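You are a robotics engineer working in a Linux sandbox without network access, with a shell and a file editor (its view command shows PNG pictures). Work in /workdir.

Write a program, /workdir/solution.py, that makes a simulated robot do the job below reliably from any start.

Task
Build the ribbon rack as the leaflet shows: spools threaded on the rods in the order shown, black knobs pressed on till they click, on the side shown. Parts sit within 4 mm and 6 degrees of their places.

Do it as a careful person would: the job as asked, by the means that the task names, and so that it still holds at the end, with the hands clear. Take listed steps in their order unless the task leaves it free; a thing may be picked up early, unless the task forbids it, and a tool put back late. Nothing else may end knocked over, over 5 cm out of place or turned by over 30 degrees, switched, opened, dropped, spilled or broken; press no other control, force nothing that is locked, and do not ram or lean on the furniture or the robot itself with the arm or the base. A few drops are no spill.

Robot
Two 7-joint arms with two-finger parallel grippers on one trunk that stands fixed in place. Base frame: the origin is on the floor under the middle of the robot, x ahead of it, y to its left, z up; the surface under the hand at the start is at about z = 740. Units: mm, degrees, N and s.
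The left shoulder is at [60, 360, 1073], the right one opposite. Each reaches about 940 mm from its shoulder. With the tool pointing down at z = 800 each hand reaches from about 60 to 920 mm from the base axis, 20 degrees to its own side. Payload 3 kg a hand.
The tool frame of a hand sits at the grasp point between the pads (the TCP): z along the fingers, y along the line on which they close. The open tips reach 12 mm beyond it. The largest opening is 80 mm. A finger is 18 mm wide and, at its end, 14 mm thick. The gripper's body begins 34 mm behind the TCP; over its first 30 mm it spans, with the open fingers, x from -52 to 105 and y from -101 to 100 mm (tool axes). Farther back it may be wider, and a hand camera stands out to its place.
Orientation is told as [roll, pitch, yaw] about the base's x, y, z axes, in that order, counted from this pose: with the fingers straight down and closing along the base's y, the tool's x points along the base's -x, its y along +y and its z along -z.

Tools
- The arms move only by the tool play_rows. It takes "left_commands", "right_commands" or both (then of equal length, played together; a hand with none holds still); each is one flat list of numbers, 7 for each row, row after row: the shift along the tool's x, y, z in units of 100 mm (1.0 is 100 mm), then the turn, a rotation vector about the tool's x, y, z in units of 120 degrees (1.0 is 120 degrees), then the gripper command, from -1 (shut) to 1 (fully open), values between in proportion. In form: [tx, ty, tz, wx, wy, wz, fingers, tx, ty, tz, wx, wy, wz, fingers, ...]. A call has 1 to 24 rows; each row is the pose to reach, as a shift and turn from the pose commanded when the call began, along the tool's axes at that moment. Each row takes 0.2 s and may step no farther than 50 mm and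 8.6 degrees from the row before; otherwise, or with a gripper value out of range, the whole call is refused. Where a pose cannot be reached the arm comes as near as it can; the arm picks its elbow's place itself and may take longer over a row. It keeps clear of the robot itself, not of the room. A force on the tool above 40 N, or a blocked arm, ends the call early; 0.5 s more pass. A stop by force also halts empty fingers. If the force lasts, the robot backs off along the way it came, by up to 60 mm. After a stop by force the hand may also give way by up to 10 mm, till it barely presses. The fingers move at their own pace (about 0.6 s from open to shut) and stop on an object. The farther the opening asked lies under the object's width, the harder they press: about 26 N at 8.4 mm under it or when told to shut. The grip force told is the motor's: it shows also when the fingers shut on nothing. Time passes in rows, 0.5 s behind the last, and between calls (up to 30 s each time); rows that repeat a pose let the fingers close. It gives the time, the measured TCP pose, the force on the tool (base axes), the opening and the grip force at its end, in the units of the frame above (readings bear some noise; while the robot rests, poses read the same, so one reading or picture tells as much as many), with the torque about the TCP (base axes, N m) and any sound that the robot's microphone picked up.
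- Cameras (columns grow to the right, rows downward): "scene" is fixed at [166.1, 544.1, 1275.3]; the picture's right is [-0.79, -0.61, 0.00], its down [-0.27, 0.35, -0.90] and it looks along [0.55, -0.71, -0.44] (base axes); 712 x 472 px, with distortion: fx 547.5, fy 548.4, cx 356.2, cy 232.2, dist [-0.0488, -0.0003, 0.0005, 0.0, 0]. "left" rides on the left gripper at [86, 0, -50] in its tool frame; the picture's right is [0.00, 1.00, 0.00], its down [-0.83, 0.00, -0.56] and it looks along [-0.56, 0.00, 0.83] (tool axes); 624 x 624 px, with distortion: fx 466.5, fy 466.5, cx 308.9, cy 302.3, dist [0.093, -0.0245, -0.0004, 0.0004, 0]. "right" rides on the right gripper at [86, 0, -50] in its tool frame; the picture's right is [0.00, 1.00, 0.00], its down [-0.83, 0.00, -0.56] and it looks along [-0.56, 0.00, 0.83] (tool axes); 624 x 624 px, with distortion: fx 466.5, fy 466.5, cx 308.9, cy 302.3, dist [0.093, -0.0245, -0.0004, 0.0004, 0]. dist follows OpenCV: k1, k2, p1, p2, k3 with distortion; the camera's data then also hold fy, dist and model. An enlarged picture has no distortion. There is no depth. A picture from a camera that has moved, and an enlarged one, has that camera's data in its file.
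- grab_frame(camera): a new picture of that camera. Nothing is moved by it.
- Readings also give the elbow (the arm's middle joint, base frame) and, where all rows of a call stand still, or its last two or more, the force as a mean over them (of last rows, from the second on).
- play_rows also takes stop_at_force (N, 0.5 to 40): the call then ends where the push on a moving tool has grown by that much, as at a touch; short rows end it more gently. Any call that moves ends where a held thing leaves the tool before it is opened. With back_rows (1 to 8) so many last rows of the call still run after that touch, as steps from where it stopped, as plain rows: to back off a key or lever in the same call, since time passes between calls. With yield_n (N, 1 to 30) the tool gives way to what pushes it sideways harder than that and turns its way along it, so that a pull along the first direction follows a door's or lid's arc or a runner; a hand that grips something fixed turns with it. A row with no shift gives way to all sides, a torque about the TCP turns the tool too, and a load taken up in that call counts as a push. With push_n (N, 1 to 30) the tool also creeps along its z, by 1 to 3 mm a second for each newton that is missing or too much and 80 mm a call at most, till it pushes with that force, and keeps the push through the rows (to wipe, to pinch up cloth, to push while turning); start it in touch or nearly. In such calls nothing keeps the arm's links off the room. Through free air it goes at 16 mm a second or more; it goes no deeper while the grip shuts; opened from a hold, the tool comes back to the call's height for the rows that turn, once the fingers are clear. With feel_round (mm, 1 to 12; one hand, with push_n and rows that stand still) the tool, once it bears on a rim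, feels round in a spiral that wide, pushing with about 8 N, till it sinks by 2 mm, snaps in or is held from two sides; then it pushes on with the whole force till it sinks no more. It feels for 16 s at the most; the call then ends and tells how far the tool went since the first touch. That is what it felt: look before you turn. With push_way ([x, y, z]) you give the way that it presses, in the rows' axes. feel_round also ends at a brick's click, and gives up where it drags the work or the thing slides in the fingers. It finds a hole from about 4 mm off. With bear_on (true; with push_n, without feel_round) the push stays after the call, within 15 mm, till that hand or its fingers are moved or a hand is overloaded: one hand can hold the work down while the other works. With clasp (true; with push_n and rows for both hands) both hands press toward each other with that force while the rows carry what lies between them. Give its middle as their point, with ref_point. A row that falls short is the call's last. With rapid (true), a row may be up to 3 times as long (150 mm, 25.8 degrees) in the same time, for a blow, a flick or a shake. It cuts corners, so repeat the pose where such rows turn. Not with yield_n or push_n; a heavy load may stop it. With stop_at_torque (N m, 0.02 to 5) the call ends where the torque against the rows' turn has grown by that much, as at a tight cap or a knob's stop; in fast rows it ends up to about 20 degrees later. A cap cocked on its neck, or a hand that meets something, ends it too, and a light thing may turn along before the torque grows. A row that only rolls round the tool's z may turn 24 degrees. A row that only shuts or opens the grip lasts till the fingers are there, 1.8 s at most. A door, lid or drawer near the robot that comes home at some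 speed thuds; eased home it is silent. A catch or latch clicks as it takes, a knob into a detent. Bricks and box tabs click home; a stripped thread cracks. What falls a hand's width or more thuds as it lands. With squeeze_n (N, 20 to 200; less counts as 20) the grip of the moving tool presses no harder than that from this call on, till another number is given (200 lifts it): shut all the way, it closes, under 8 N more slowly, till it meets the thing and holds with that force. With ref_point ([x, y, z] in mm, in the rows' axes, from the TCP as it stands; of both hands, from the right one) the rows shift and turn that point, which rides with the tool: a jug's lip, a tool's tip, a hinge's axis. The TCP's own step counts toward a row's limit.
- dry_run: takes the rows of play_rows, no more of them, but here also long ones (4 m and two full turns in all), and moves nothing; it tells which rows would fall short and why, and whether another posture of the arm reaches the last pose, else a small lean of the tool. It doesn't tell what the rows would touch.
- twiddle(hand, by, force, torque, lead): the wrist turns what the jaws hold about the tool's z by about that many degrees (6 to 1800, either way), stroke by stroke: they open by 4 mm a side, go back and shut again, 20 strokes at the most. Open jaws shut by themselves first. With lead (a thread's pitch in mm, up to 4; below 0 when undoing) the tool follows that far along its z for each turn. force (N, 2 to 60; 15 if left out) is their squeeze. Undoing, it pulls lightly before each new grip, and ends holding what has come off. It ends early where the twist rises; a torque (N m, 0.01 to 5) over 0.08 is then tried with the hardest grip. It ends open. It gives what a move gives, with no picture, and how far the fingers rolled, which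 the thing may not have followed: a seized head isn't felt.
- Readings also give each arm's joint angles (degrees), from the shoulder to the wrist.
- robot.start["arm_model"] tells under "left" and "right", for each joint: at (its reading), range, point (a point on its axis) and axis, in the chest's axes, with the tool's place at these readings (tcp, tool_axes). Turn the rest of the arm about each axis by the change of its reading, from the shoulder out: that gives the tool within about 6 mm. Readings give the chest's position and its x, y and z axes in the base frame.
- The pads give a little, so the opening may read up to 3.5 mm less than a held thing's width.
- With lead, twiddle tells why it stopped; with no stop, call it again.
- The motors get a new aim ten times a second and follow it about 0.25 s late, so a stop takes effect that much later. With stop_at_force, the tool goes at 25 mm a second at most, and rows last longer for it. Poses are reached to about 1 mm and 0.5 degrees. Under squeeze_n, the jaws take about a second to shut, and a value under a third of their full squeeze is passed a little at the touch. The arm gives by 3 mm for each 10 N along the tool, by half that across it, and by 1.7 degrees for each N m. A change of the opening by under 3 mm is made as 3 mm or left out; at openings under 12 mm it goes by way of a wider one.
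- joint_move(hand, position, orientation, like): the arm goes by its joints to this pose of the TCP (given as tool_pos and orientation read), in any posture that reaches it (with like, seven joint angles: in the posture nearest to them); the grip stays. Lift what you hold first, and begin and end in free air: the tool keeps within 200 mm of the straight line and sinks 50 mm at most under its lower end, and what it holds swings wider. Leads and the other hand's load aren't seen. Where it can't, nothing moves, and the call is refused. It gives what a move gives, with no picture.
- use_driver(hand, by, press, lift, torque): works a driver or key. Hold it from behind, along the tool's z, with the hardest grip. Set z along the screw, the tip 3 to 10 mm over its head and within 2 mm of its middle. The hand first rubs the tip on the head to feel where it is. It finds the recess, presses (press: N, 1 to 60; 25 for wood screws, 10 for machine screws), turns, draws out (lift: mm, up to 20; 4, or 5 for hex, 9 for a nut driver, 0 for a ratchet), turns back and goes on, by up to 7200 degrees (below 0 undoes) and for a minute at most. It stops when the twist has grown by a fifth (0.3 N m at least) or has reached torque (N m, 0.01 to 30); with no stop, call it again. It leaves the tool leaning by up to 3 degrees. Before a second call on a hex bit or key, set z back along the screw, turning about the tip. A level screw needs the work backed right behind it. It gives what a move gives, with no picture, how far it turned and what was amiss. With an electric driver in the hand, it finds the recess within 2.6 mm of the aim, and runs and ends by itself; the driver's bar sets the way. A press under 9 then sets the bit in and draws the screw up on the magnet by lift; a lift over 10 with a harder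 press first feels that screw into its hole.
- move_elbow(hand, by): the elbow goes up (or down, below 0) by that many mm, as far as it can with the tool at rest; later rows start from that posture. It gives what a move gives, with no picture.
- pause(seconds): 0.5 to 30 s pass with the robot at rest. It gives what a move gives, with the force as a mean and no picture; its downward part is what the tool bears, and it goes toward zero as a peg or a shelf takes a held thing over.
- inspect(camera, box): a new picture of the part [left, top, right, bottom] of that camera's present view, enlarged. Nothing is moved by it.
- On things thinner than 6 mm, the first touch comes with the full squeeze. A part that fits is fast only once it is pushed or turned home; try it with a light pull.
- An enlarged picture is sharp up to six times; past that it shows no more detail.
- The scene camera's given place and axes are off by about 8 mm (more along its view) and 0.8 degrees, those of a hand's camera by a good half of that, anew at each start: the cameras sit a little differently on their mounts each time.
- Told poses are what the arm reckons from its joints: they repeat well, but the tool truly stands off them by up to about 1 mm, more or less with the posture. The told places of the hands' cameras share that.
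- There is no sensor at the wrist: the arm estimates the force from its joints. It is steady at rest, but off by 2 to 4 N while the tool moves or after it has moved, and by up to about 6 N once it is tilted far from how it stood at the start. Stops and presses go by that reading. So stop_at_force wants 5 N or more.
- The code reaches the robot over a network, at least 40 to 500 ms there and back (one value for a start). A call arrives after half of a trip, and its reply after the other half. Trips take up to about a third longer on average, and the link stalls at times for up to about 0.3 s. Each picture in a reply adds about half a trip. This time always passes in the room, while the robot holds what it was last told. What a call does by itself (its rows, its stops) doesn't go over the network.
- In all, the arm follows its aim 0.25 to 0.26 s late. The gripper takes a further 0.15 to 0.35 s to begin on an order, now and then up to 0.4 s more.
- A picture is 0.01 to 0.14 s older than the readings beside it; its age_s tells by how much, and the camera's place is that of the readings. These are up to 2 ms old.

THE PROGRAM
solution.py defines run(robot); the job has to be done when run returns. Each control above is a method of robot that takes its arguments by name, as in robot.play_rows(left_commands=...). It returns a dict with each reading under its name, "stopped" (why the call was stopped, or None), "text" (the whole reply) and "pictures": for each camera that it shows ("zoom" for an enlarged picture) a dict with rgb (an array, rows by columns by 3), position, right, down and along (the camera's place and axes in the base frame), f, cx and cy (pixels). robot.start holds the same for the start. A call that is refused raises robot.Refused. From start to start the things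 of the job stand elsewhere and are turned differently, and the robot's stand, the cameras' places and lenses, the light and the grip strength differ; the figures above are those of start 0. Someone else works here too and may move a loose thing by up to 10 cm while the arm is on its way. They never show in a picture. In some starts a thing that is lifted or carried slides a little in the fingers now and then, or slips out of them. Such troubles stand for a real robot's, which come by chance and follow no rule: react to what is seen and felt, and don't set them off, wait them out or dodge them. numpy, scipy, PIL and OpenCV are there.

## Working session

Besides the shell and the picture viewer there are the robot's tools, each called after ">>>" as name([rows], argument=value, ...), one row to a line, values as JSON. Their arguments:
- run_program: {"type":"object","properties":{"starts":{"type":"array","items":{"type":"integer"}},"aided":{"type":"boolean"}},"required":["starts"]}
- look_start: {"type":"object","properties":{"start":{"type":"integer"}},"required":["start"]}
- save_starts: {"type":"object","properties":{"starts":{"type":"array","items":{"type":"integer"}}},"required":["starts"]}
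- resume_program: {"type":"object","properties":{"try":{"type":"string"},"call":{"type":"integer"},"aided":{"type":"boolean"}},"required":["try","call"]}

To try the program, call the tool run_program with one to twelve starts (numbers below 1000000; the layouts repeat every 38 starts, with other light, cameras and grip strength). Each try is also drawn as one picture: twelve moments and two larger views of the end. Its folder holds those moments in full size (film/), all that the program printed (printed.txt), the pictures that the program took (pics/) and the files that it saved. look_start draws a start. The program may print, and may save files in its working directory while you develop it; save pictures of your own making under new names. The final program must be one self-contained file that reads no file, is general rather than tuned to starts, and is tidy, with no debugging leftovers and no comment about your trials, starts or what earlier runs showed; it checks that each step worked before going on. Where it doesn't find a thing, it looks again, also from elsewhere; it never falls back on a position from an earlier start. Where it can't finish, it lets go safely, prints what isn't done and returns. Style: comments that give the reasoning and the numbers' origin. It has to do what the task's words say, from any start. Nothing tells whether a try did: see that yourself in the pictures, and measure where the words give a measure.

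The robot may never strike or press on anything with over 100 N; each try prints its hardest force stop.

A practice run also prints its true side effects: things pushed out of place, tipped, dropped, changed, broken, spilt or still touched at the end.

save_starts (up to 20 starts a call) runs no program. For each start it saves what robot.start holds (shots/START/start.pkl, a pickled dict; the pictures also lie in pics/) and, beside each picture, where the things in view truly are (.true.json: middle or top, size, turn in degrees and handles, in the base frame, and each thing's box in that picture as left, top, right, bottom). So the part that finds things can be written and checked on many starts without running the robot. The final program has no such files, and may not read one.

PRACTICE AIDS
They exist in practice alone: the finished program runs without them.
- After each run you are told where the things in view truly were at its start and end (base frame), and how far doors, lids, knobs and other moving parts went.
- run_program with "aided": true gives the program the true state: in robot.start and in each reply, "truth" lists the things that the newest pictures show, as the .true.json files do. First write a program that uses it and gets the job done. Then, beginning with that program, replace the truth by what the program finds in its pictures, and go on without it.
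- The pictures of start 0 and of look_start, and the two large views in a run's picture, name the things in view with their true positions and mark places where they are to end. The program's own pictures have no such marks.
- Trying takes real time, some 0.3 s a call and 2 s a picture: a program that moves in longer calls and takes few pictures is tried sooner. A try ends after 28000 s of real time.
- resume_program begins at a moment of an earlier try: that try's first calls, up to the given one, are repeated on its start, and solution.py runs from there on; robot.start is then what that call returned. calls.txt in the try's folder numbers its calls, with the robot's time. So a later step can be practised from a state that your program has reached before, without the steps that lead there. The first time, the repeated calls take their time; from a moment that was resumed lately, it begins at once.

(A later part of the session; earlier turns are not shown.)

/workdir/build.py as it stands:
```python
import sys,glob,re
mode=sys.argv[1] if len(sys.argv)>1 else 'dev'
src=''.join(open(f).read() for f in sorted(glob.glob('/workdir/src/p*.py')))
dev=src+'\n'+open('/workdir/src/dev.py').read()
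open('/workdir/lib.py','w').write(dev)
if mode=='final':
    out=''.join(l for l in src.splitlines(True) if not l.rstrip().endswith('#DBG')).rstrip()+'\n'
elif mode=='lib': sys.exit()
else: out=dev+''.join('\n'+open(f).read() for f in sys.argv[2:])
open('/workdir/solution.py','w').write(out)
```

View /workdir/v/a.png

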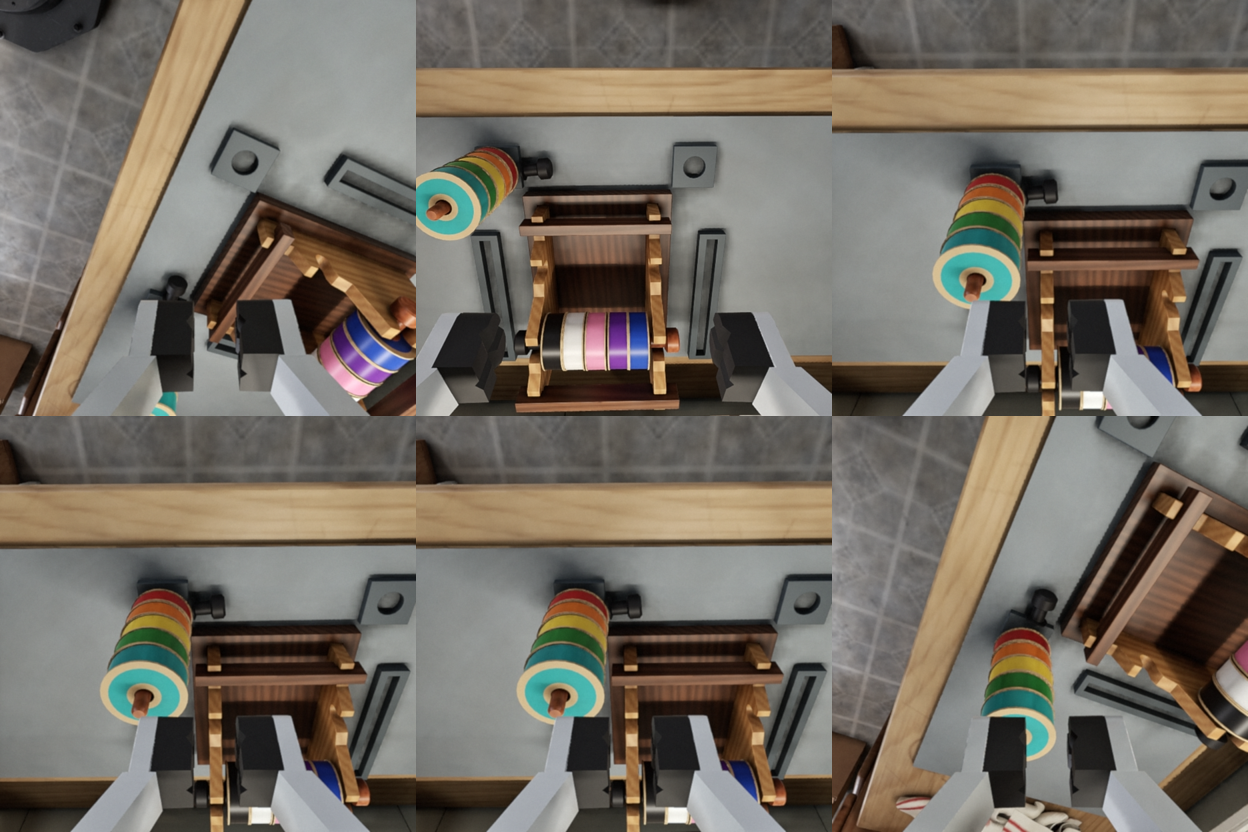

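```bash
cd /workdir && cat src/p8_steps.py
```

```text
# --------------------------------------------------------------------------
# The leaflet's steps
# --------------------------------------------------------------------------

# How far the rack may stand from where it was last seen, after being worked on.
NUDGED = (1.5, 1.5, 0.4, 0.1, 0.1, 0.5)
# The arms reach all of the rack only with the base's front edge drawn up to the rods' holders,
# which begin at -156 on the mat.
WORKING_EDGE = -152.0
FIRM = 32.0            # N; push fits take up to 25, and the force reading errs by some
# No finger fits between a rod's spools and the rail beside them, so a rod is let go in or just
# over the mouths of its notches: so far toward the rack's low end, and so high.
ROD_RELEASES = ((0, 12), (2, 17), (4, 21), (6, 26), (7, 31), (8, 36), (8, 41))
# Where to feel for a rod's tip, whose bevel forgives a good millimetre: a lattice that reaches
# farthest along the camera's line of sight (x), since a picture tells range worst.
FEELERS = sorted(((1.8 * (i + j / 2), 1.56 * j, 0) for i in range(-4, 5) for j in range(-2, 3)),
                 key=lambda offset: np.hypot(offset[0], 1.5 * offset[1]))[:17]


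def is_home(part, at):
    """The task allows 4 mm and 6 degrees, and a picture errs a little.

    A loaded rod is harder to see, but it has no play: an end that is out lies 19 mm too high.
    """
    return part.is_at(at, *((6, 5) if part.kind == 'loaded rod' else (3.2, 4.5)))


class Builder(Handling):
    def build(self, parts, carrier, place, set_in):
        """Have one of the parts set in at its place, unless one lies there; check the result."""
        home = carrier.at @ place
        parts = self.find([part for part in parts if part.carrier in (None, *self.arms)
                           or is_home(part, home)], home)
        there = [part for part in parts
                 if part.carrier not in self.arms and is_home(part, home)]
        astride = [part for part in parts      # in the way of any other
                   if clearance(part.skin, 0, [Thing(part.kind, home)]) < 10]
        part = there[0] if there else set_in(astride or parts, carrier, place)
        part.join(None)
        (self.see_in_rack if carrier is self.base else self.see_on_rod)(part, carrier, place)
        part.join(carrier)

    def height_left(self, arm, at):
        """How far the held part is above this pose."""
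        return arm.held.at[2, 3] - at[2, 3]

    def sight_rack(self, arm):
        """See the held part and the rack in one picture, so that the arm's errors cancel."""
        view = arm.look()
        self.check_hold(arm, view)
        self.see_rack(view)

    def see_rack(self, view):
        base = self.base
        before = base.at = flat_pose(*base.at[:2, 3], MAT_Z, heading(base.at[:3, 0]))
        if all(self.confirm(base, view, spread) is False for spread in (NUDGED, None)):
            self.find_rack(view)
            if not base.is_at(before, 3, 3):
                raise Trouble('the base has been moved')

    def find_rack(self, view):
        views = itertools.chain([view], self.overviews(self.arms))
        if not any(self.find_base(view, heading(self.base.at[:3, 0])) for view in views):
            raise Trouble('the base is nowhere to be seen')

    def see_in_rack(self, part, base, place):
        """Look at the rack from aslant, and from more sides while the part's fit is in doubt."""
        turns = (50, -50, 90, -90, 20, -20) if part.kind == 'side' else (0, 45, -45, 90, -90, 20)
        yaws, start = np.add(turns, heading(base.at[:3, 0])), inv(base.at) @ part.at
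        views, support = [], 1
        for doubt, view in zip((1.5, 4, 8), self.views_of(part.middle, 230, yaws)):
            (self.tie if views else self.see_rack)(view)
            views.append(view)
            part.at = base.at @ start
            support = joint_support(
                fit_views(part, views, self.in_the_way(), np.repeat([doubt, doubt / 2], 3)))
            log('FIT', part.name, len(views), 'support', round(support, 2), untwist(inv(base.at @ place) @ part.at).round(1), is_home(part, base.at @ place), truth_of(view.arm, part.name[-3:]))  #DBG
            if support > FALLEN and is_home(part, base.at @ place):
                return
        part.witnesses = views
        if support <= FALLEN:
            self.lose(part)
        raise Trouble(f'the {part.name} is not seen to have gone home')

    # ---- steps 1 and 2

    def working_pose(self):
        """The base squared to the mat, the way it lies; it looks the same from both ends."""
        yaw = 90 * round(heading((inv(self.mat.at) @ self.base.at)[:3, 0]) / 90)
        return self.mat.at @ flat_pose(WORKING_EDGE + (87 if yaw % 180 else 102), 0, 0, yaw)

    def room_to_roll(self, part):
        """How far a knob that lies on the mat can roll before it leaves that, up to 12 mm."""
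        head, way = carry(part.at, (0, 0, 7)), np.cross(part.at[:3, 2], Z_AXIS)
        if part.kind != 'knob' or self.level_at(head) < MAT_Z:
            return np.inf
        return min((abs(length) for length in range(-12, 13)
                    if self.level_at(head + length * way) < MAT_Z), default=np.inf)

    def clear_working_place(self):
        """Move away what lies where the base is to go, or could not be taken beside the rack.

        First come knobs on the mat's very edge, which the least jolt sends off the bench.
        """
        for part in list(self.astray):
            self.seek(part)
        goal = self.working_pose()
        swept = [Thing('base', blend(self.base.at, goal, k / 2)) for k in range(3)]
        to_come = swept[-1:] + [Thing('loaded rod', rod.at) for rod in self.rods]
        to_come += [Thing('side', goal @ place) for place in SIDE_PLACES.values()]
        to_come += [Thing('rail', goal @ place) for place in RAIL_PLACES.values()]
        small_parts = [part for part in self.parts if part.kind in SMALL_PARTS]
        for part in sorted(small_parts, key=self.room_to_roll):
            top = self.rods[0].at @ (KNOB_PLACE if part.kind == 'knob' else shift(z=ROD_LENGTH))
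            placing = self.placing(part, [(0, top)], LIFT)

            def worth(part):
                return self.best_grip(part, placing, to_come)

            if part not in self.parts:
                continue
            if clearance(part.skin, 0, swept) < 22:
                self.move_aside(part, keep_out=swept + to_come)
            elif self.room_to_roll(part) < np.inf:
                self.move_aside(part, worth, np.inf, swept + to_come)
            elif part.kind != 'rail' and clearance(part.skin, 0, to_come, 120) < 120:
                cost = worth(part).cost
                log('later', part.name, round(cost, 1))  #DBG
                if cost > AWKWARD:
                    self.move_aside(part, worth, cost - 3, swept + to_come)

    def sides_in_order(self):
        """The first side goes into the base where it lies, the second at the working place."""
        slots = self.base.at @ SIDE_PLACES['right'], self.working_pose() @ SIDE_PLACES['left']
        return min(itertools.permutations(self.named('side')), key=lambda sides: sum(
            min(self.best_grip(side, self.placing(side, [(0, slot)], 50)).cost, 4 * AWKWARD)
            + np.linalg.norm(side.middle - slot[:3, 3]) / 200 for side, slot in zip(sides, slots)))

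    def draw_out_base(self):
        """Press on the base and draw it toward the working place; the pads grip best."""
        base = self.base
        for arm in self.arms:
            if arm.held:
                self.lay_down(arm)
        way = shift(*0.7 * (self.working_pose() - base.at)[:3, 3])
        choice = self.best_grip(base, self.placing(base, [(0, way @ base.at)], LIFT))
        arm = choice.arm
        if arm is None:
            raise Trouble('no hand gets at the base')
        log('DRAW', arm.side, untwist(choice.grip.tool).round(), way[:3, 3].round())  #DBG
        self.park(arm.partner)
        self.approach(choice)
        self.see_rack(arm.look())
        self.advance(arm, base, base.at @ choice.grip.tool)
        arm.play(raised(arm.aim, -8), step=1, stop_at_force=6)
        arm.play(way @ arm.aim, step=3, rest=1, push_n=7)
        arm.play(arm.aim @ shift(z=-HOVER), step=15, rest=1)
        arm.note(arm.reading)      # the pushing has shifted the robot's aim
        base.at = way @ base.at
        self.find_rack(arm.look())

    def set_side(self, sides, base, place):
        """A slot is only 1 mm longer than a side, so set one corner in first and then level it."""
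        room = [thing for thing in self.furniture if thing.kind == 'room']
        if clearance(carry(base.at @ place, SKINS['side']), 0, room) < 14:      # under the ledge
            self.draw_out_base()
        arm = self.fetch(sides, [(0, base.at @ place)], 50)
        side = arm.held
        self.bring(arm, [(0, base.at @ place)], 50)
        self.sight_rack(arm)

        def tip(x, z, angle, across=0, step=2):
            corner = base.at @ place @ shift(x - 90, across, z)
            return self.hold_at(arm, corner @ turn('y', -angle) @ shift(x=90), step=step,
                                stop_at_force=TOUCH)

        # The side's foot is tapered and forgives 2.3 mm across the slot.
        for attempt, (inset, across) in enumerate(((6, 0), (10, 0), (10, 3), (10, -3))):
            tip(inset, 22, 3.5, step=20)
            self.sight_rack(arm)
            if attempt == 1:
                self.watch(arm)
            if not (tip(inset, 18, 3.5, across) or tip(inset, 8.5, 3.5, across)):
                tip(3 - inset, 8.5, 3.5, across)      # up to the slot's end
                x = carry(inv(base.at @ place) @ side.at, (-90, 0, 0))[0] + 90
                if not tip(x, 8, 0, across):
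                    tip(x, -6, 0, across)
            left = self.height_left(arm, base.at @ place)
            log('SIDE left', inset, across, round(left, 1))  #DBG
            if left < 6:      # on the slot's rim it would stand 14 high
                break
            arm.glide(raised(arm.tool, 24 - left), step=10)
        else:
            raise Trouble('the side does not go into its slot')
        self.slide_base(arm)
        self.let_go(arm)
        side.at = base.at @ place
        return side

    def slide_base(self, arm):
        """The side in its slot serves as a handle to bring the base to the working place."""
        self.see_rack(arm.look())
        goal, held = self.working_pose(), inv(self.base.at) @ arm.tool
        if not self.base.is_at(goal, 6, 2):
            try:
                arm.play(raised(goal @ held, 1), step=4, turn_step=1.5, rest=1, stop_at_force=20)
            finally:
                self.base.at = arm.tool @ inv(held)
            log('SLIDE', untwist(inv(goal) @ self.base.at).round(1))  #DBG

    # ---- step 3

    def across_sides(self, place):
        """Move a place that spans the rack to suit the sides, which have play in their slots."""
        x, _, z = place[:3, 3]
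        ends = [carry(side.place, (x, 0, z - SLOT_FLOOR)) for side in self.named('side')]
        right, left = sorted(ends, key=lambda end: end[1])
        middle = (left + right) / 2
        return flat_pose(*middle[:2], 0, heading(left - right) - 90) @ shift(x=-x) @ place

    def set_rail(self, rails, base, place):
        arm = self.fetch(rails, [(0, base.at @ place)], 35)
        rail, place = arm.held, inv(base.at) @ self.bring(arm, [(0, base.at @ place)], 35)
        self.sight_rack(arm)
        # The bevels forgive 1.5 mm either way, so steps of 2 miss nothing.
        for attempt, offset in enumerate([(0, 0), (0, 0), (0, 2), (0, -2), (2, 0), (-2, 0)]):
            if attempt < 2:
                self.hold_at(arm, raised(base.at @ place, 19), step=15, stop_at_force=TOUCH)
                self.sight_rack(arm)
            if attempt == 1:
                self.watch(arm)
            seat = base.at @ shift(*offset) @ self.across_sides(place)
            if not self.hold_at(arm, raised(seat, 12), step=10, stop_at_force=TOUCH):
                self.hold_at(arm, raised(seat, -8), step=2, stop_at_force=TOUCH)
            left = self.height_left(arm, seat)
            log('RAIL left', offset, round(left, 1))  #DBG
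            if abs(left) < 2.5:      # caught on an edge it would stand 6 to 8 high
                break
            arm.glide(raised(arm.tool, 16 - min(left, 6)), step=10)
            if left < 0:
                self.lay_down(arm)
                raise Trouble('the rail has sunk past its seat')
        else:      # left alone it may yet drop in, or else it shows what is amiss
            self.hold_at(arm, base.at @ self.across_sides(place), step=2, stop_at_force=TOUCH)
        self.let_go(arm)
        rail.at = base.at @ self.across_sides(place)
        return rail

    # ---- steps 4 and 5

    def lower_onto(self, arm, rod, place, above, below):
        """Lower the held part from above the rod's tip to just under its place on the rod."""
        for count, offset in enumerate(FEELERS[:1] + FEELERS):
            if count < 2:
                view = arm.look()
                self.check_hold(arm, view)
                self.confirm(rod, view, (1.5, 1.5, 0.7, 0.4, 0.4, 0.01))
            sight = turn('z', heading(rod.middle - view.pose[:3, 3]))
            goal = shift(*carry(sight, offset)) @ rod.at @ place
            self.hold_at(arm, raised(goal, above), step=20)
            self.hold_at(arm, raised(goal, -below), step=3, stop_at_force=7)
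            left = self.height_left(arm, goal)
            log('ONTO', arm.held.name, np.round(offset, 1), round(left, 1))  #DBG
            if left < 5:
                return
            arm.glide(raised(arm.tool, above + 3 + 10 * (count == 0) - left), step=15)
        raise Trouble(f'the {arm.held.name} does not go on the rod')

    def see_on_rod(self, part, rod, place):
        """Check that a part which was let go has come to lie at its place on the rod."""
        near = self.nearest_arms(part.middle)[0]
        views = itertools.chain([near.look()], self.views_of(part.middle, 200, (0, 40, -40)))
        for view in itertools.islice(views, 3):
            there = self.confirm(part, view, (1.2, 1.2, 2, 1, 1, 0.01))
            there, part.at = there and part.is_at(rod.at @ place, 5, 10), rod.at @ place
            if there:
                return
        self.lose(part)
        raise Trouble(f'the {part.name} is not on the rod')

    def thread(self, spools, rod, place):
        """Slide a spool down the rod as far as the palm allows, and let it sink from there."""
        low = max(ROD_LENGTH - 32, place[2, 3] + 1)
        clear, places = ROD_LENGTH + 15 - low, [(0, rod.at @ shift(z=low))]
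        arm = self.fetch(spools, places, clear + 40)
        spool = arm.held
        self.lower_onto(arm, rod, inv(rod.at) @ self.bring(arm, places, clear + 40), clear, 0)
        self.let_go(arm)
        spool.at = rod.at @ place
        return spool

    def set_knob(self, knobs, rod, place):
        """The socket slides freely over the rod's last 11 mm, but for the very last one."""
        places = [(0, rod.at @ place)]
        arm = self.fetch(knobs, places, 35)
        knob, place = arm.held, inv(rod.at) @ self.bring(arm, places, 35)
        self.robot.heard.clear()
        self.lower_onto(arm, rod, place, 15, 2)
        self.let_go(arm)
        knob.at = rod.at @ place
        return knob

    def press_knob(self, rod):
        """Push with the shut fingertips, since a knob slides in the grip from about 18 N on."""
        top = carry(rod.at, (0, 0, LOADED_LENGTH))
        poses = [hand_pose(top + (0, 0, 12 + CLOSE), yaw) for yaw in (0, 30, -30, 60, -60)]
        for arm in self.nearest_arms(top):
            if not self.has_clicked() and self.go_to(arm, poses):
                arm.set_fingers(0)
                above = arm.aim
                arm.glide(above @ shift(z=CLOSE - 4), step=20, stop_at_force=TOUCH)
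                # The arm gives by 3 mm for each 10 N.
                arm.play(above @ shift(z=CLOSE + 14), step=1, stop_at_force=FIRM)
                log('PRESS', arm.tool[2, 3] - 12 - top[2], arm.reading[arm.side + '_force'], self.robot.heard)  #DBG
                arm.glide(above, step=20)
                break
        if not self.has_clicked():
            raise Trouble('the knob has not clicked')
        # From here on rod, spools and knob are one part.
        self.parts = [part for part in self.parts if part.carrier is not rod]
        rod.kind = rod.name = 'loaded rod'

    def has_clicked(self):
        return any(word in sound for sound in self.robot.heard for word in ('snap', 'click'))

    def ease_in(self, rod, home):
        """Lead a rod that lies on the sides into its notches, best by its higher end.

        Tells whether there was a grip for that.
        """
        places = [((up - 4) / 8, raised(home, up)) for up in (4, 12, 17)]
        for end in sorted((0, LOADED_LENGTH), key=lambda z: -carry(rod.at, (0, 0, z))[2]):
            choice = self.best_grip(rod, self.placing(rod, places, LIFT), grips=rod_end_grips(end))
            log('EASE', end, round(choice.cost, 1))  #DBG
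            if choice.arm:
                break
        else:
            return False
        arm = choice.arm
        self.take(choice)
        goal = self.best_station(arm, rod, arm.present_grip, places, LIFT).at
        if goal is not None:
            # The pads square the rod to the rack, while its other end stays where it rests.
            arm.play(raised(arm.aim, 4), stop_at_force=TOUCH)
            height = max(carry(rod.at, (0, 0, end))[2] - goal[2, 3], 0)
            self.hold_at(arm, raised(goal, height), step=3, turn_step=2, stop_at_force=TOUCH)
            self.hold_at(arm, goal, step=3, stop_at_force=7)
            rod.at = home
        self.let_go(arm)
        return True

    def lay_rod(self, rods, base, place):
        rod, home = rods[0], base.at @ self.across_sides(place)
        if not rod.carrier and rod.is_at(home, 45, 20) and self.ease_in(rod, home):
            return rod
        places = [((up - 12) / 8, base.at @ shift(-forward, 0, up) @ place)
                  for forward, up in ROD_RELEASES]
        arm = self.fetch(rods, places, 75)
        release = inv(base.at) @ self.bring(arm, places, 75)
        lift = rod.at[:3, 3] - carry(base.at, release[:3, 3])
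        # The flanges' bevels lead the necks into the notches from 3 mm to either side.
        for along in (0, 2.5, -2.5):
            for share in (0.6, 0.3, 0):
                self.sight_rack(arm)
                goal = base.at @ shift(y=along) @ self.across_sides(release)
                if self.hold_at(arm, shift(*share * lift) @ goal, step=8 if share else 3,
                                stop_at_force=7):
                    break
            left = self.height_left(arm, goal)
            log('ROD left', along, round(left, 1), release[:3, 3].round(1), lift.round())  #DBG
            if left < 6:
                break
            arm.glide(shift(*lift / 2) @ arm.tool, step=10)
        else:
            raise Trouble('the rod has not found its notches')
        self.let_go(arm)
        rod.at = base.at @ self.across_sides(place)
        return rod

    # ---- the whole job

    def steps(self):
        """The steps in the leaflet's order, as (what it is, method, arguments)."""
        # If the base lies crosswise, its right slot is the nearer one.
        frame = [(f'the {which} side', self.build, ([side], self.base, place, self.set_side))
                 for (which, place), side in zip(SIDE_PLACES.items(), self.sides_in_order())]
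        frame += [(f'the {which} rail', self.build,
                   (self.named('rail'), self.base, place, self.set_rail))
                  for which, place in RAIL_PLACES.items()]
        # Once the sides have left their stands, parts that were hemmed in can be moved too.
        clearing = ('making room', self.clear_working_place, ())
        steps = [clearing, *frame[:2], clearing, *frame[2:]]
        for (which, colours), rod in zip(SPOOL_ORDER.items(), self.rods):
            for count, colour in enumerate(colours):
                place = shift(z=KNOB_LENGTH + SPOOL_HEIGHT * (count + 0.5))
                steps.append((f'the {colour} spool', self.build,
                              (self.named(colour), rod, place, self.thread)))
            steps += [(f'setting the {which} knob on', self.build,
                       (self.named('knob'), rod, KNOB_PLACE, self.set_knob)),
                      (f'pressing the {which} knob home', self.press_knob, (rod,)),
                      (f'the {which} rod', self.build,
                       ([rod], self.base, ROD_PLACES[which], self.lay_rod))]
            frame.append(steps[-1])
        # Later work may have disturbed earlier work, so go over the rack once more.
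        return steps + [('checking ' + name, *step) for name, *step in frame[:-1]]

    def finish(self):
        """Put down whatever is still held, and take both hands away from the work."""
        self.recover(lay_down=True)
        for arm in self.arms:
            self.park(arm)


def run(robot):
    builder = Builder(robot)
    left_to_do = ['the whole rack']
    try:
        builder.persist(builder.first_look)
        steps = builder.steps()
        left_to_do = [name for name, _, _ in steps]
        builder._order = [steps[k][2][0][0] for k in (1, 2)]; checkpoint(builder, 0)  #DBG
        for _, step, arguments in steps:
            builder.persist(step, *arguments)
            left_to_do.pop(0)
            checkpoint(builder, len(steps) - len(left_to_do))  #DBG
    except Trouble:
        print('Not done:', ', '.join(left_to_do) + '.')
    try:
        builder.persist(builder.finish)
    except Trouble:
        print('Not done: taking the hands away.')
```

```bash
cd /workdir && cat t2.py; python t2.py 2>&1 | tail -40 | cut -c1-220; grep -h "hold loaded rod" runs/05[01]_*/log.txt | wc -l
```

```text
import glob, re, numpy as np
for f in sorted(glob.glob('runs/0[45][01]_start*/log.txt')):
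    ev = []; cur = None; n = 0; grip = []
    for line in open(f):
        if line.startswith('pick '): cur = line.split()[1]; n += 1; k = 0
        m = re.match(r'\s+fingers \w+ 0 -> ([\d.]+) grip ([\d.]+)', line)
        if m and float(m[1]) > 50: grip.append(float(m[2]))
        m = re.match(r'\s+(hold|WATCH) (.*?) support ([\d.]+).*moved \[(.*)\]', line)
        if m:
            v = np.array(m[4].split(), float); k += 1
            if float(m[3]) > 0.55 and (np.hypot(v[0], v[2]) > (5.5 if 'loaded' in m[2] else 3.0) or abs(v[4]) > 6): ev.append(f'{n}:{m[2][:6]}#{k}({v[0]:.0f},{v[2]:.0f},{v[4]:.0f}d)')
        if 'has slipped' in line: ev.append(f'{n}:{cur}#{k} OUT')
        if "'pop" in line: ev.append('POP')
    print(f[5:16], n, 'grip', round(np.median(grip)) if grip else 0, ' '.join(ev))
040_start6/ 19 grip 44 
040_start7/ 23 grip 36 7:pink#1 OUT 8:pink#1(-0,-2,8d) 8:pink#1 OUT 12:black#0 OUT 17:orange#2 OUT
040_start8/ 20 grip 31 15:yellow#1 OUT
040_start9/ 21 grip 37 
041_start1/ 21 grip 27 5:rail#5(-5,-1,1d) 15:orange#1 OUT
041_start12 20 grip 28 
041_start13 7 grip 0 1:side#5(4,1,11d)
041_start14 21 grip 38 
041_start15 20 grip 34 7:blue#2(0,7,0d) 10:white#2(0,4,0d)
041_start16 18 grip 24 16:teal#1(3,-1,0d)
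041_start17 22 grip 34 
041_start18 21 grip 31 
041_start19 18 grip 34 
041_start20 10 grip 29 
041_start4/ 24 grip 27 8:rail#5(-3,0,0d) 17:red#1 OUT
041_start5/ 21 grip 25 7:purple#1 OUT
050_start13 15 grip 42 
050_start16 19 grip 24 
050_start19 21 grip 34 
050_start20 26 grip 29 
050_start22 23 grip 31 
050_start23 21 grip 40 6:blue#2(-1,-4,-1d) 14:red#1 OUT
050_start24 21 grip 25 6:rail#5(-3,2,0d)
050_start25 13 grip 24 POP 13:loaded#1 OUT
050_start26 22 grip 34 
050_start27 21 grip 44 
050_start30 20 grip 30 19:knob#3(0,-4,-10d) 20:loaded#1(-2,5,1d)
050_start35 21 grip 26 7:blue#1 OUT
051_start0/ 20 grip 26 
051_start13 11 grip 42 POP 11:loaded#76(-23,-4,10d)
051_start21 20 grip 33 
051_start28 20 grip 42 20:loaded#11(41,-1,1d)
051_start29 19 grip 32 
051_start31 21 grip 26 
051_start32 21 grip 26 
051_start33 24 grip 43 3:side#5(-7,-0,-0d) 9:rail#0 OUT 14:white#2(-3,1,1d)
051_start34 26 grip 31 
051_start36 19 grip 29 
051_start37 21 grip 43 7:blue#1 OUT 13:knob#2(3,3,0d) 21:knob#1 OUT
051_start63 21 grip 44 
299
```

```bash
cd /workdir && for r in 050_start25 051_start13; do echo == $r; grep -A16 -m1 "pick loaded" runs/$r/log.txt | cut -c1-260; done; for r in 050_start30 051_start34 051_start28; do echo == $r; grep -A22 "pick loaded" runs/$r/log.txt | tail -23 | grep -v "swing\|view v" | cut -c1-200 | head -14; done
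```

```text
== 050_start25
pick loaded rod left cost 4.1 [  0.   1.  92.  69. -69.  69.] 72 tool z [ 0.71  0.71 -0.  ] t 614.3
  swing left [530.4  70.9 982.4] err [-0.1  0.1 -0.  -0.  -0.1  0. ] gap 0.0 [ 52  20  -9 108 -35  80  -7] dq 1.6 t 640.8 
  swing left [561.1  16.2 901.2] err [ 0.1 -0.2 -0.3 -0.1  0.  -0.1] gap 0.0 [ 69  44 -16 104 -74  87 -35] dq 1.0 t 642.5 
  swing left [561.5  16.2 840.9] err [-0.2  0.1 -0.   0.1  0.  -0.1] gap 0.0 [ 69  53 -16  99 -72  86 -32] dq 0.4 t 643.6 
  fingers left 72 -> 72.2 grip 0.1 F [-2.   3.1  9.6] 
  view v081 call 319 seen-aim [-0.04  0.09 -0.18] [-0.12 -0.04  0.02]
   confirm loaded rod support 0.78 share 0.97 True moved [-0.4 -1.4 -0.4  0.1  0.1 -0. ] at [616.4  71.  832.2]
  rows left [587.8  42.4 840.7] err [-0.1  0.   0.5  0.   0.1  0. ] F [-2.1  1.9  8.2] gap 72.2 [ 66  52 -18 100 -74  83 -31] {'stop_at_force': 10.0} 
  view v082 call 321 seen-aim [ 0.17 -0.04 -0.54] [-0.02  0.01  0.05]
   confirm loaded rod support 0.82 share 0.98 True moved [-0.4  0.4 -0.2 -0.2  0.1 -1.6] at [616.2  70.3 832. ]
  rows left [615.1  70.2 840.4] err [-0.1 -0.6  0.1  0.1 -0.1  0. ] F [-1.7  1.9  7.2] gap 72.2 [ 64  52 -20 102 -78  78 -30] {'stop_at_force': 10.0} 
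  fingers left 0 -> 54.2 grip 24.0 F [-1.8  2.   7. ] 
TIP 7 y 1.0
  rows left [615.2  69.3 903.5] err [-0.3  0.1 -0.3 -0.1  0.   0. ] F [-1.8  0.1  1.7] gap 54.2 [ 43  25  -9 114 -50  45 -64]  
  view v083 call 325 seen-aim [ 0.01  0.45 -0.59] [-0.1   0.01 -0.03]
   hold loaded rod support 0.66 share 0.43 moved [-1.36 -0.43  2.3   0.   -0.22 -0.34]
  swing left [614.7  66.8 905.1] err [-54.3 -78.9  62.1  14.1  -9.9 -62.4] gap 8.7 [ 43  25  -9 113 -50  46 -64] dq 50.6 t 657.0 {'stopped': 'stopped (left hand): the held thing left the tool; the commanded pose is now the measured one', 'heard': 'pop, thud, t
== 051_start13
pick loaded rod right cost 4.2 [  0.   1.  92.  69. -69.  69.] 72 tool z [ 0.87 -0.5  -0.  ] t 417.7
  swing left [ 450.6  427.5 1030.1] err [-0.6 -0.6 -0.1 -0.1  0.1  0. ] gap 0.0 [ -8 -24  -2 150  -1  54  -9] dq 0.5 t 542.5 
  swing right [ 520.2 -286.4 1000.5] err [ 0.6 -0.4  0.   0.1  0.  -0.1] gap 62.6 [ 18  -2  -1 131 -25  66 -20] dq 3.4 t 546.6 
  swing right [ 560.  -101.8  975.7] err [ 0.1  0.1 -0.1 -0.1  0.1 -0.2] gap 62.6 [ 50  21  -7 112 -51  79 -33] dq 1.5 t 548.3 
  swing right [477.6 157.9 971. ] err [-0.   0.7  0.2 -0.1 -0.1 -0. ] gap 62.6 [ 80  44 -13  92 -76  91 -46] dq 0.9 t 550.0 
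  swing right [507.9 158.3 840.7] err [-0.3  0.2  0.3  0.  -0.   0. ] gap 62.6 [ 76  62 -12  80 -76  88 -40] dq 0.9 t 552.1 
  fingers right 72 -> 71.6 grip 0.0 F [ 0.8 -3.4 -0.3] 
  view v071 call 282 seen-aim [-0.83  0.47 -0.53] [0.05 0.05 0.03]
   confirm loaded rod support 0.73 share 0.97 True moved [ 1.4 -2.4  0.2  0.1 -0.3 -0. ] at [576.3 120.1 832.7]
    ratio [0.89 0.38 0.43]
   confirm red support 0.83 share 0.97 True moved [ 2.1 -1.5 -0.  -0.   0.   0. ] at [ 716.9 -253.4  759. ]
    ratio [0.49 0.95 1.09]
   confirm teal support 0.85 share 0.96 True moved [ 2.4 -1.9 -0.   0.   0.  -0. ] at [ 788.9 -265.4  759. ]
  rows right [540.6 140.  841.4] err [ 0.2  0.6  0.2  0.   0.1 -0.2] F [-1.7 -2.3  0.2] gap 71.6 [ 74  61 -13  81 -77  85 -40] {'stop_at_force': 10.0} 
  view v072 call 284 seen-aim [-0.73 -0.35 -0.14] [-0.22  0.09  0.03]
   confirm loaded rod support 0.73 share 0.96 True moved [ 0.4  1.5  0.1 -0.1 -0.1 -0. ] at [574.8 121.2 832.8]
    ratio [0.45 0.95 1.09]
== 050_start30
pick loaded rod left cost 7.8 [  0.   1.  92.  69. -69.  69.] 72 tool z [ 0.87  0.5  -0.  ] t 640.3
  fingers left 72 -> 71.6 grip 0.0 F [3.9 0.7 0.3] 
   confirm loaded rod support 0.65 share 0.97 True moved [-0.6  2.1  0.6 -0.2  0.1 -1.7] at [ 564.3 -102.1  832.5]
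  rows left [ 527.8 -121.5  841.4] err [ 0.5 -0.2 -0.3  0.2 -0.1  0.1] F [ 4.3 -0.4 -0.7] gap 71.6 [ 75  57 -15  89 -78  83 -36] {'stop_at_force': 10.0} 
   confirm loaded rod support 0.67 share 1.0 True moved [-0.3  0.6 -0.1  0.   0.   1.4] at [ 563.9 -102.5  832.3]
  rows left [ 562.6 -102.7  840.8] err [-0.  -0.4 -0.2 -0.2 -0.   0.1] F [ 2.7  0.  -0.6] gap 71.6 [ 73  58 -16  88 -79  81 -36] {'stop_at_force': 10.0} 
  fingers left 0 -> 54.9 grip 29.9 F [ 2.6 -0.2 -0.6] 
TIP 7 y 1.0
  rows left [ 563.5 -102.8  904.6] err [ 0.9  0.1 -0.3 -0.3 -0.2 -0.2] F [ 1.9  0.6 -2.2] gap 54.9 [ 50  33  -1 100 -49  51 -67]  
   hold loaded rod support 0.7 share 0.62 moved [-2.24 -0.13  5.08  0.01  1.36  0.34]
   hold loaded rod support 0.68 share 0.62 moved [-0.02  0.27 -0.11 -0.02 -0.31 -0.31]
   confirm base support 0.64 share 0.17 True moved [-0.7 -1.3 -0.1 -0.2  0.1 -0. ] at [694.3  11.3 757.9]
  rows left [653.9  -4.  894. ] err [-0.  -0.2  0.1 -0.2 -0.2 -0.1] F [ 1.6  1.6 -1. ] gap 54.9 [  18   32   15  107  -70   26 -180] {'stop_at_force': 7} 
== 051_start34
pick loaded rod left cost 4.6 [  0.   4.  -3.  39. -39.  84.] 38 tool z [ 0.02 -0.52 -0.85] t 1225.6
   confirm loaded rod support 0.67 share 0.6 True moved [-1.   3.9 -0.2  2.2  0.6 -0. ] at [661.9 -73.7 834.8]
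  rows left [657.7  30.1 889.3] err [ 0.2 -0.   0.2 -0.  -0.1  0.2] F [-0.8  0.3  0.2] gap 38.2 [ 26  32   0 104  45  38  82] {'stop_at_force': 10.0} 
   confirm loaded rod support 0.68 share 0.6 True moved [ 0.2 -0.1 -0.1 -0.1 -0.  -0. ] at [662.1 -73.6 834.9]
  rows left [658.5  10.6 854.4] err [ 0.2  0.2  0.2  0.  -0.1  0.2] F [-0.1 -0.9  1.1] gap 38.2 [ 27  37   1 102  47  35  82] {'stop_at_force': 10.0} 
  fingers left 0 -> 22.7 grip 31.0 F [-0.4 -0.8  1.3] 
  rows left [658.7  10.6 858. ] err [-0.   0.   0.6  0.  -0.2  0.2] F [-1.2 -1.5 -0.3] gap 22.7 [ 27  37   1 102  46  35  82] {'stop_at_force': 10.0} 
  rows left [661.2  -6.4 857.9] err [ 0.8  0.2  0.2 -0.  -0.3  0.1] F [-2.6  0.1 -0.9] gap 22.7 [ 19  39  10 100  57  35  71] {'stop_at_force': 10.0} 
  rows left [660.9  -5.7 850.1] err [ 26.2   0.4 -31.3  -0.   -0.3   0.1] F [-1.1 -0.9  0.2] gap 22.7 [ 19  40  10 100  57  34  70] {'stop_at_force': 7} {'stopped': 'stopped in row 5 (left hand): the 
  fingers left 31 -> 30.6 grip 0.1 F [-0.8 -0.7  0.7] 
  rows left [659.9  42.6 908.6] err [ 0.1 -0.7 -0.9  0.   0.   0. ] F [ 0.5 -1.4 -0.6] gap 30.6 [ 16  30   8 106  55  40  71]  
   confirm base support 0.79 share 0.31 True moved [ 0.   0.1 -1.1  0.   0.1  0.1] at [694.6 -89.8 756.9]
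FIT loaded rod 1 support 0.7 [-3.7 -0.4  1.9  0.2  0.1  0. ] True [('ibbon rod', [725.0, -81.0, 848.0], -178.0, 90), ('ibbon rod', [661.0, -82.0, 803.0], -178.0, 90)]
CHECKPOINT 22 call 575 t 1277.9 clock 2332
== 051_start28
pick loaded rod left cost 7.7 [  0.   1.  92.  69. -69.  69.] 72 tool z [0.97 0.26 0.  ] t 633.0
  fingers left 72 -> 71.7 grip 0.0 F [-1.4 -0.1  0.1] 
   confirm loaded rod support 0.78 share 0.9 True moved [-0.4 -1.3  0.3 -0.1 -0.1 -0. ] at [ 611.3 -208.1  832.6]
  rows left [ 572.1 -218.6  841.1] err [ 0.1 -0.   0.4  0.   0.   0. ] F [-2.6 -0.2  0.5] gap 71.7 [ 78  69 -24  71 -80  70 -43] {'stop_at_force': 10.0} 
   confirm loaded rod support 0.81 share 0.96 True moved [ 0.  -0.3  0.3 -0.1 -0.  -0. ] at [ 611.5 -208.1  832.8]
  rows left [ 610.8 -208.6  841.2] err [-0.1  0.3  0.3  0.1 -0.1 -0. ] F [-2.1  2.3  0.3] gap 71.7 [ 74  71 -25  67 -81  67 -44] {'stop_at_force': 10.0} 
  fingers left 0 -> 54.4 grip 41.3 F [-2.1  2.3  0.3] 
TIP 7 y 1.0
  rows left [ 610.5 -208.3  905. ] err [ 0.5 -0.1 -0.5 -0.1 -0.1  0.3] F [-0.7  0.5 -2.8] gap 54.4 [ 52  49   0  74 -47  50 -85]  
   hold loaded rod support 0.73 moved [-0.42  1.63  3.06 -0.    1.99  0.31]
   hold loaded rod support 0.54 moved [ 0.36 -0.35 -0.92  0.01 -1.4  -0.27]
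   confirm base support 0.51 share 0.07 False moved [ 0.2 -0.3 -0.2 -0.1 -0.  -0.1] at [743.2 -95.8 757.8]
  rows left [ 703.2 -109.   891.5] err [-0.   0.  -0.4 -0.  -0.1  0.2] F [-1.1  2.1 -0.6] gap 54.4 [  38   46    0   84  -74   30 -170] {'stop_at_force': 7} 
```

```bash
cd /workdir && grep -h "pick loaded" runs/*/log.txt | sed -E 's/.*\[ *([-0-9.]+) +([-0-9.]+) +([-0-9.]+) .*\] ([0-9]+) tool.*/\3/' | sort | uniq -c | sort -rn | head; grep -l -E "pick loaded.*\[ *[-0-9.]+ +[-0-9.]+ +(8[0-9]|10[0-9])\." runs/*/log.txt; grep -n "rod_grips" -A10 src_bak4/p*.py | head -40
```

```text
     88 92.
     13 169.
      2 170.
      2 0.
      1 71.
      1 167.
      1 -3.
      1 -0.
src_bak4/p7_handling.py:303:def rod_grips(_):
src_bak4/p7_handling.py-304-    """By the knob's head, aslant, with the fingertips short of where the rack's side will be."""
src_bak4/p7_handling.py-305-    return [Grip(abs(angle - 55) / 20, hand_pose((0, 0, LOADED_LENGTH - 13 + tip_depth(angle)), yaw, 0)
src_bak4/p7_handling.py-306-                 @ shift(x=3) @ turn('y', -angle), 38, angle)
src_bak4/p7_handling.py-307-            for yaw in range(0, 360, 15) for angle in (35, 45, 55, 62)]
src_bak4/p7_handling.py-308-
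src_bak4/p7_handling.py-309-
src_bak4/p7_handling.py-310-GRIPS = {'side': side_grips, 'rail': rail_grips, 'spool': spool_grips, 'knob': knob_grips,
src_bak4/p7_handling.py:311:         'loaded rod': rod_grips}
src_bak4/p7_handling.py-312-
src_bak4/p7_handling.py-313-
src_bak4/p7_handling.py-314-def tip_depth(lean):
src_bak4/p7_handling.py-315-    """How far the fingertips' lowest corner lies under the TCP."""
src_bak4/p7_handling.py-316-    return 12 * np.cos(np.radians(lean)) + 9 * abs(np.sin(np.radians(lean)))
src_bak4/p7_handling.py-317-
src_bak4/p7_handling.py-318-
--
src_bak4/p8_steps.py:134:        arm = self.fetch('loaded rod', rod_grips, places(), 60)
src_bak4/p8_steps.py-135-        return arm
```

```bash
cd /workdir && python build.py lib && cat t3.py | head -30; cat why.py; grep -h -o "'heard': '[^']*'" runs/0[45]*/log.txt | sort | uniq -c | sort -rn | head -20; cat src/p3_arm.py | sed -n 1,130p
```

```text
import glob, re, numpy as np
for f in sorted(glob.glob('runs/0[45][01]_start*/log.txt')):
    L = open(f).read().split('\n'); p0 = None
    for i, line in enumerate(L):
        if line.startswith('pick '): cur = line.split()[1]; t = []
        m = re.match(r'\s+(rows|swing) \w+ \[(.*?)\]', line)
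        if m: p = np.array(m[2].split(), float)
        if re.match(r'\s+fingers \w+ 0 ->', line): p0 = p; calls = 0
        if m and p0 is not None: calls += 1
        if 'has slipped' in line:
            print(f[5:16], cur, 'move', calls, (p - p0).round(), re.search(r'gap [\d.]+', L[i-1])[0], L[i-1][L[i-1].find('{'):][:60], re.findall(r"'heard': '(.*?)'", L[i-1]))
from lib import *
import collections
def why(w,part,top=6,grips=None,poses=None):
    rows=[]
    for g in grips or GRIPS[part.kind]:
        for at in poses or likenesses(part.kind,part.at):
            tool=at@g.tool; things=w.things(part)
            if tool[2,2]>0.3: continue
            ends=tool@shift(z=-HOVER),raised(tool,LIFT)
            gaps=sorted((round(min(hand_clearance(T,g.opening,[t]) for T in (tool,blend(tool,ends[0],.4),blend(tool,ends[1],.5),*ends)),1),t.name) for t in things+[Thing(part.kind,at,'self')] if t.name!='self')
            gaps=[x for x in gaps if not(x[1] in GROUND and x[0]>1.2)]
            rows.append((gaps[0][0],gaps[:2],g,at))
    rows.sort(key=lambda r:-r[0])
    for gap,gs,g,at in rows[:top]:
        tool=at@g.tool
        print('  ',[(float(a),b) for a,b in gs],'open',g.opening,'cost',round(g.cost,1),'z',tool[:3,2].round(2),'y',tool[:3,1].round(2),'ik',[len(a.postures(tool)) for a in w.arms],'st',[bool(w.station(a,part,at,g,LIFT)) for a in w.arms])
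     80 'heard': 'snap'
      7 'heard': 'thud'
      1 'heard': 'pop, thud, thud, thud, thud'
      1 'heard': 'pop, thud'
# --------------------------------------------------------------------------
# An arm: its shape, its postures and its moves
# --------------------------------------------------------------------------

# The links with all joints at zero, as arm_model gives them: shoulder to elbow,
# elbow to wrist, wrist to TCP.  The joints turn about z, y, z, y, z, y, z.
UPPER_ARM = np.array([82.5, 0, 316])
FOREARM = np.array([-82.5, 0, 384])
WRIST_TO_TCP = np.array([-88.0, 0, 207])
STRETCHED = 27.0      # the elbow's reading at which the arm is straight and loses a direction

# The hand in the tool's frame, from the robot's description and pictures of the hand.
SOLIDS['finger'] = [
    Solid(box((-9, 9), (0, 14), (-7, 12))),
    Solid(np.vstack([box((-9, 9), (4, 14), (-7,)), box((-11, 11), (4, 26), (-24, -34))]))]
FINGER_SKIN = np.vstack([solid.skin(4) for solid in SOLIDS['finger']])
SOLIDS['hand'] = [Solid(corners) for corners in (
    np.vstack([box((-21, 21), (-101, 101), (-34,)), box((-32, 32), (-103, 103), (-80, -126))]),
    box((-52, -20), (-19, 19), (-41, -84)),
    [(x, y, z) for x, z in ((106, -50), (92, -44), (73, -62), (86, -84), (108, -70), (25, -104),
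                            (25, -86)) for y in (-18, 18)])]
HAND_SKIN = np.vstack([solid.skin(8) for solid in SOLIDS['hand']])
# The camera in the tool's frame: x to the picture's right, y down, z along its view.
CAMERA = shift(86, 0, -50) @ turn('y', -34.2) @ turn('z', 90)
OPEN = 80.0
HAND_BALLS = 5
TRUNK_FRONT = 130.0


def finger_skin(gap):
    right = FINGER_SKIN + [0, gap / 2, 0]
    return np.vstack([right, right * [1, -1, 1]])


def hand_things(tool, gap):
    """The two fingers and the hand's body."""
    return ([Thing('finger', tool @ turn('z', half) @ shift(y=gap / 2)) for half in (0, 180)]
            + [Thing('hand', tool)])


def hand_clearance(tool, gap, things):
    return min(clearance(carry(tool, skin), 0, things) for skin in (finger_skin(gap), HAND_SKIN))


class Link:
    """Passes calls on to the robot and keeps the sounds that come with any reply."""

    def __init__(self, robot):
        self.robot, self.start, self.Refused = robot, robot.start, robot.Refused
        self.heard = []

    def call(self, name, **arguments):
        reply = getattr(self.robot, name)(**arguments)
        if reply.get('heard'):
            self.heard.append(str(reply['heard']))
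        return reply


class Arm:
    def __init__(self, robot, side):
        self.robot, self.side = robot, side
        model = robot.start['arm_model'][side]
        self.shoulder = np.add(robot.start['chest position'], model['point'][0])
        self.limits = np.array(model['range'])
        sign = np.sign(model['axis'][0][2])      # the left arm's z joints count the other way
        self.signs = np.array([sign, 1, sign, 1, sign, 1, sign])
        self.note(robot.start)
        self.asked_gap = OPEN
        self.partner = None          # the other arm
        self.held = None             # the thing in the fingers
        self.held_gap = 0.0          # the opening when the fingers had shut on it
        self.grip = None             # the grip by which it was taken
        self.mount = np.zeros(6)     # how the camera truly sits against its told place
        self.offsets = []            # the TCP as pictures tell it, less the TCP as moves tell it
        self.outward = np.sign(self.shoulder[1])
        self.parked = self.posture_over(300 * self.outward)

    # ---- readings

    def note(self, reading, aim=None):
        """Rows count from the last aim; where that was not reached, from the hand's own pose."""
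        self.reading = reading
        R = Rotation.from_euler('xyz', reading[self.side + '_orientation'], degrees=True)
        self.tool = pose(R.as_matrix(), reading[self.side + '_tool_pos']) @ FINGERS_DOWN
        short = reading['stopped'] or any('out of reach' in key for key in reading)
        self.aim = self.tool if aim is None or short else aim

    @property
    def joints(self):
        return np.array(self.reading[self.side + '_joint angles'])

    @property
    def gap(self):
        return self.reading[self.side + '_finger_gap']

    @property
    def at(self):
        return self.tool

    @property
    def hand(self):
        return hand_things(self.tool, self.gap)

    @property
    def present_grip(self):
        """The grip as it is after any sliding, and as it will be let go."""
        return replace(self.grip, tool=inv(self.held.place)).for_letting_go

    @property
    def caution(self):
        """Margins are planned twice as wide as needed, so that a part once taken can be placed."""
        return 0.5 if self.held else 1.0

    @property
    def has_dropped(self):
        """The fingers shut further when what they held has gone."""
        return self.held is not None and self.gap < self.held_gap - 5

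    def check_grip(self):
        if self.has_dropped or self.held and 'left the tool' in str(self.reading['stopped']):
            raise Trouble(f'the {self.held.name} has slipped out of the {self.side} hand')

    # ---- kinematics

    def links(self, joints):
        """The tool's pose, and each joint's frame and a point on its axis."""
        frames, R = [], np.eye(3)
        for i, angle in enumerate(np.radians(joints * self.signs)):
            R = R @ axis_rotation(1 if i % 2 else 2, angle)
            frames.append(R)
```

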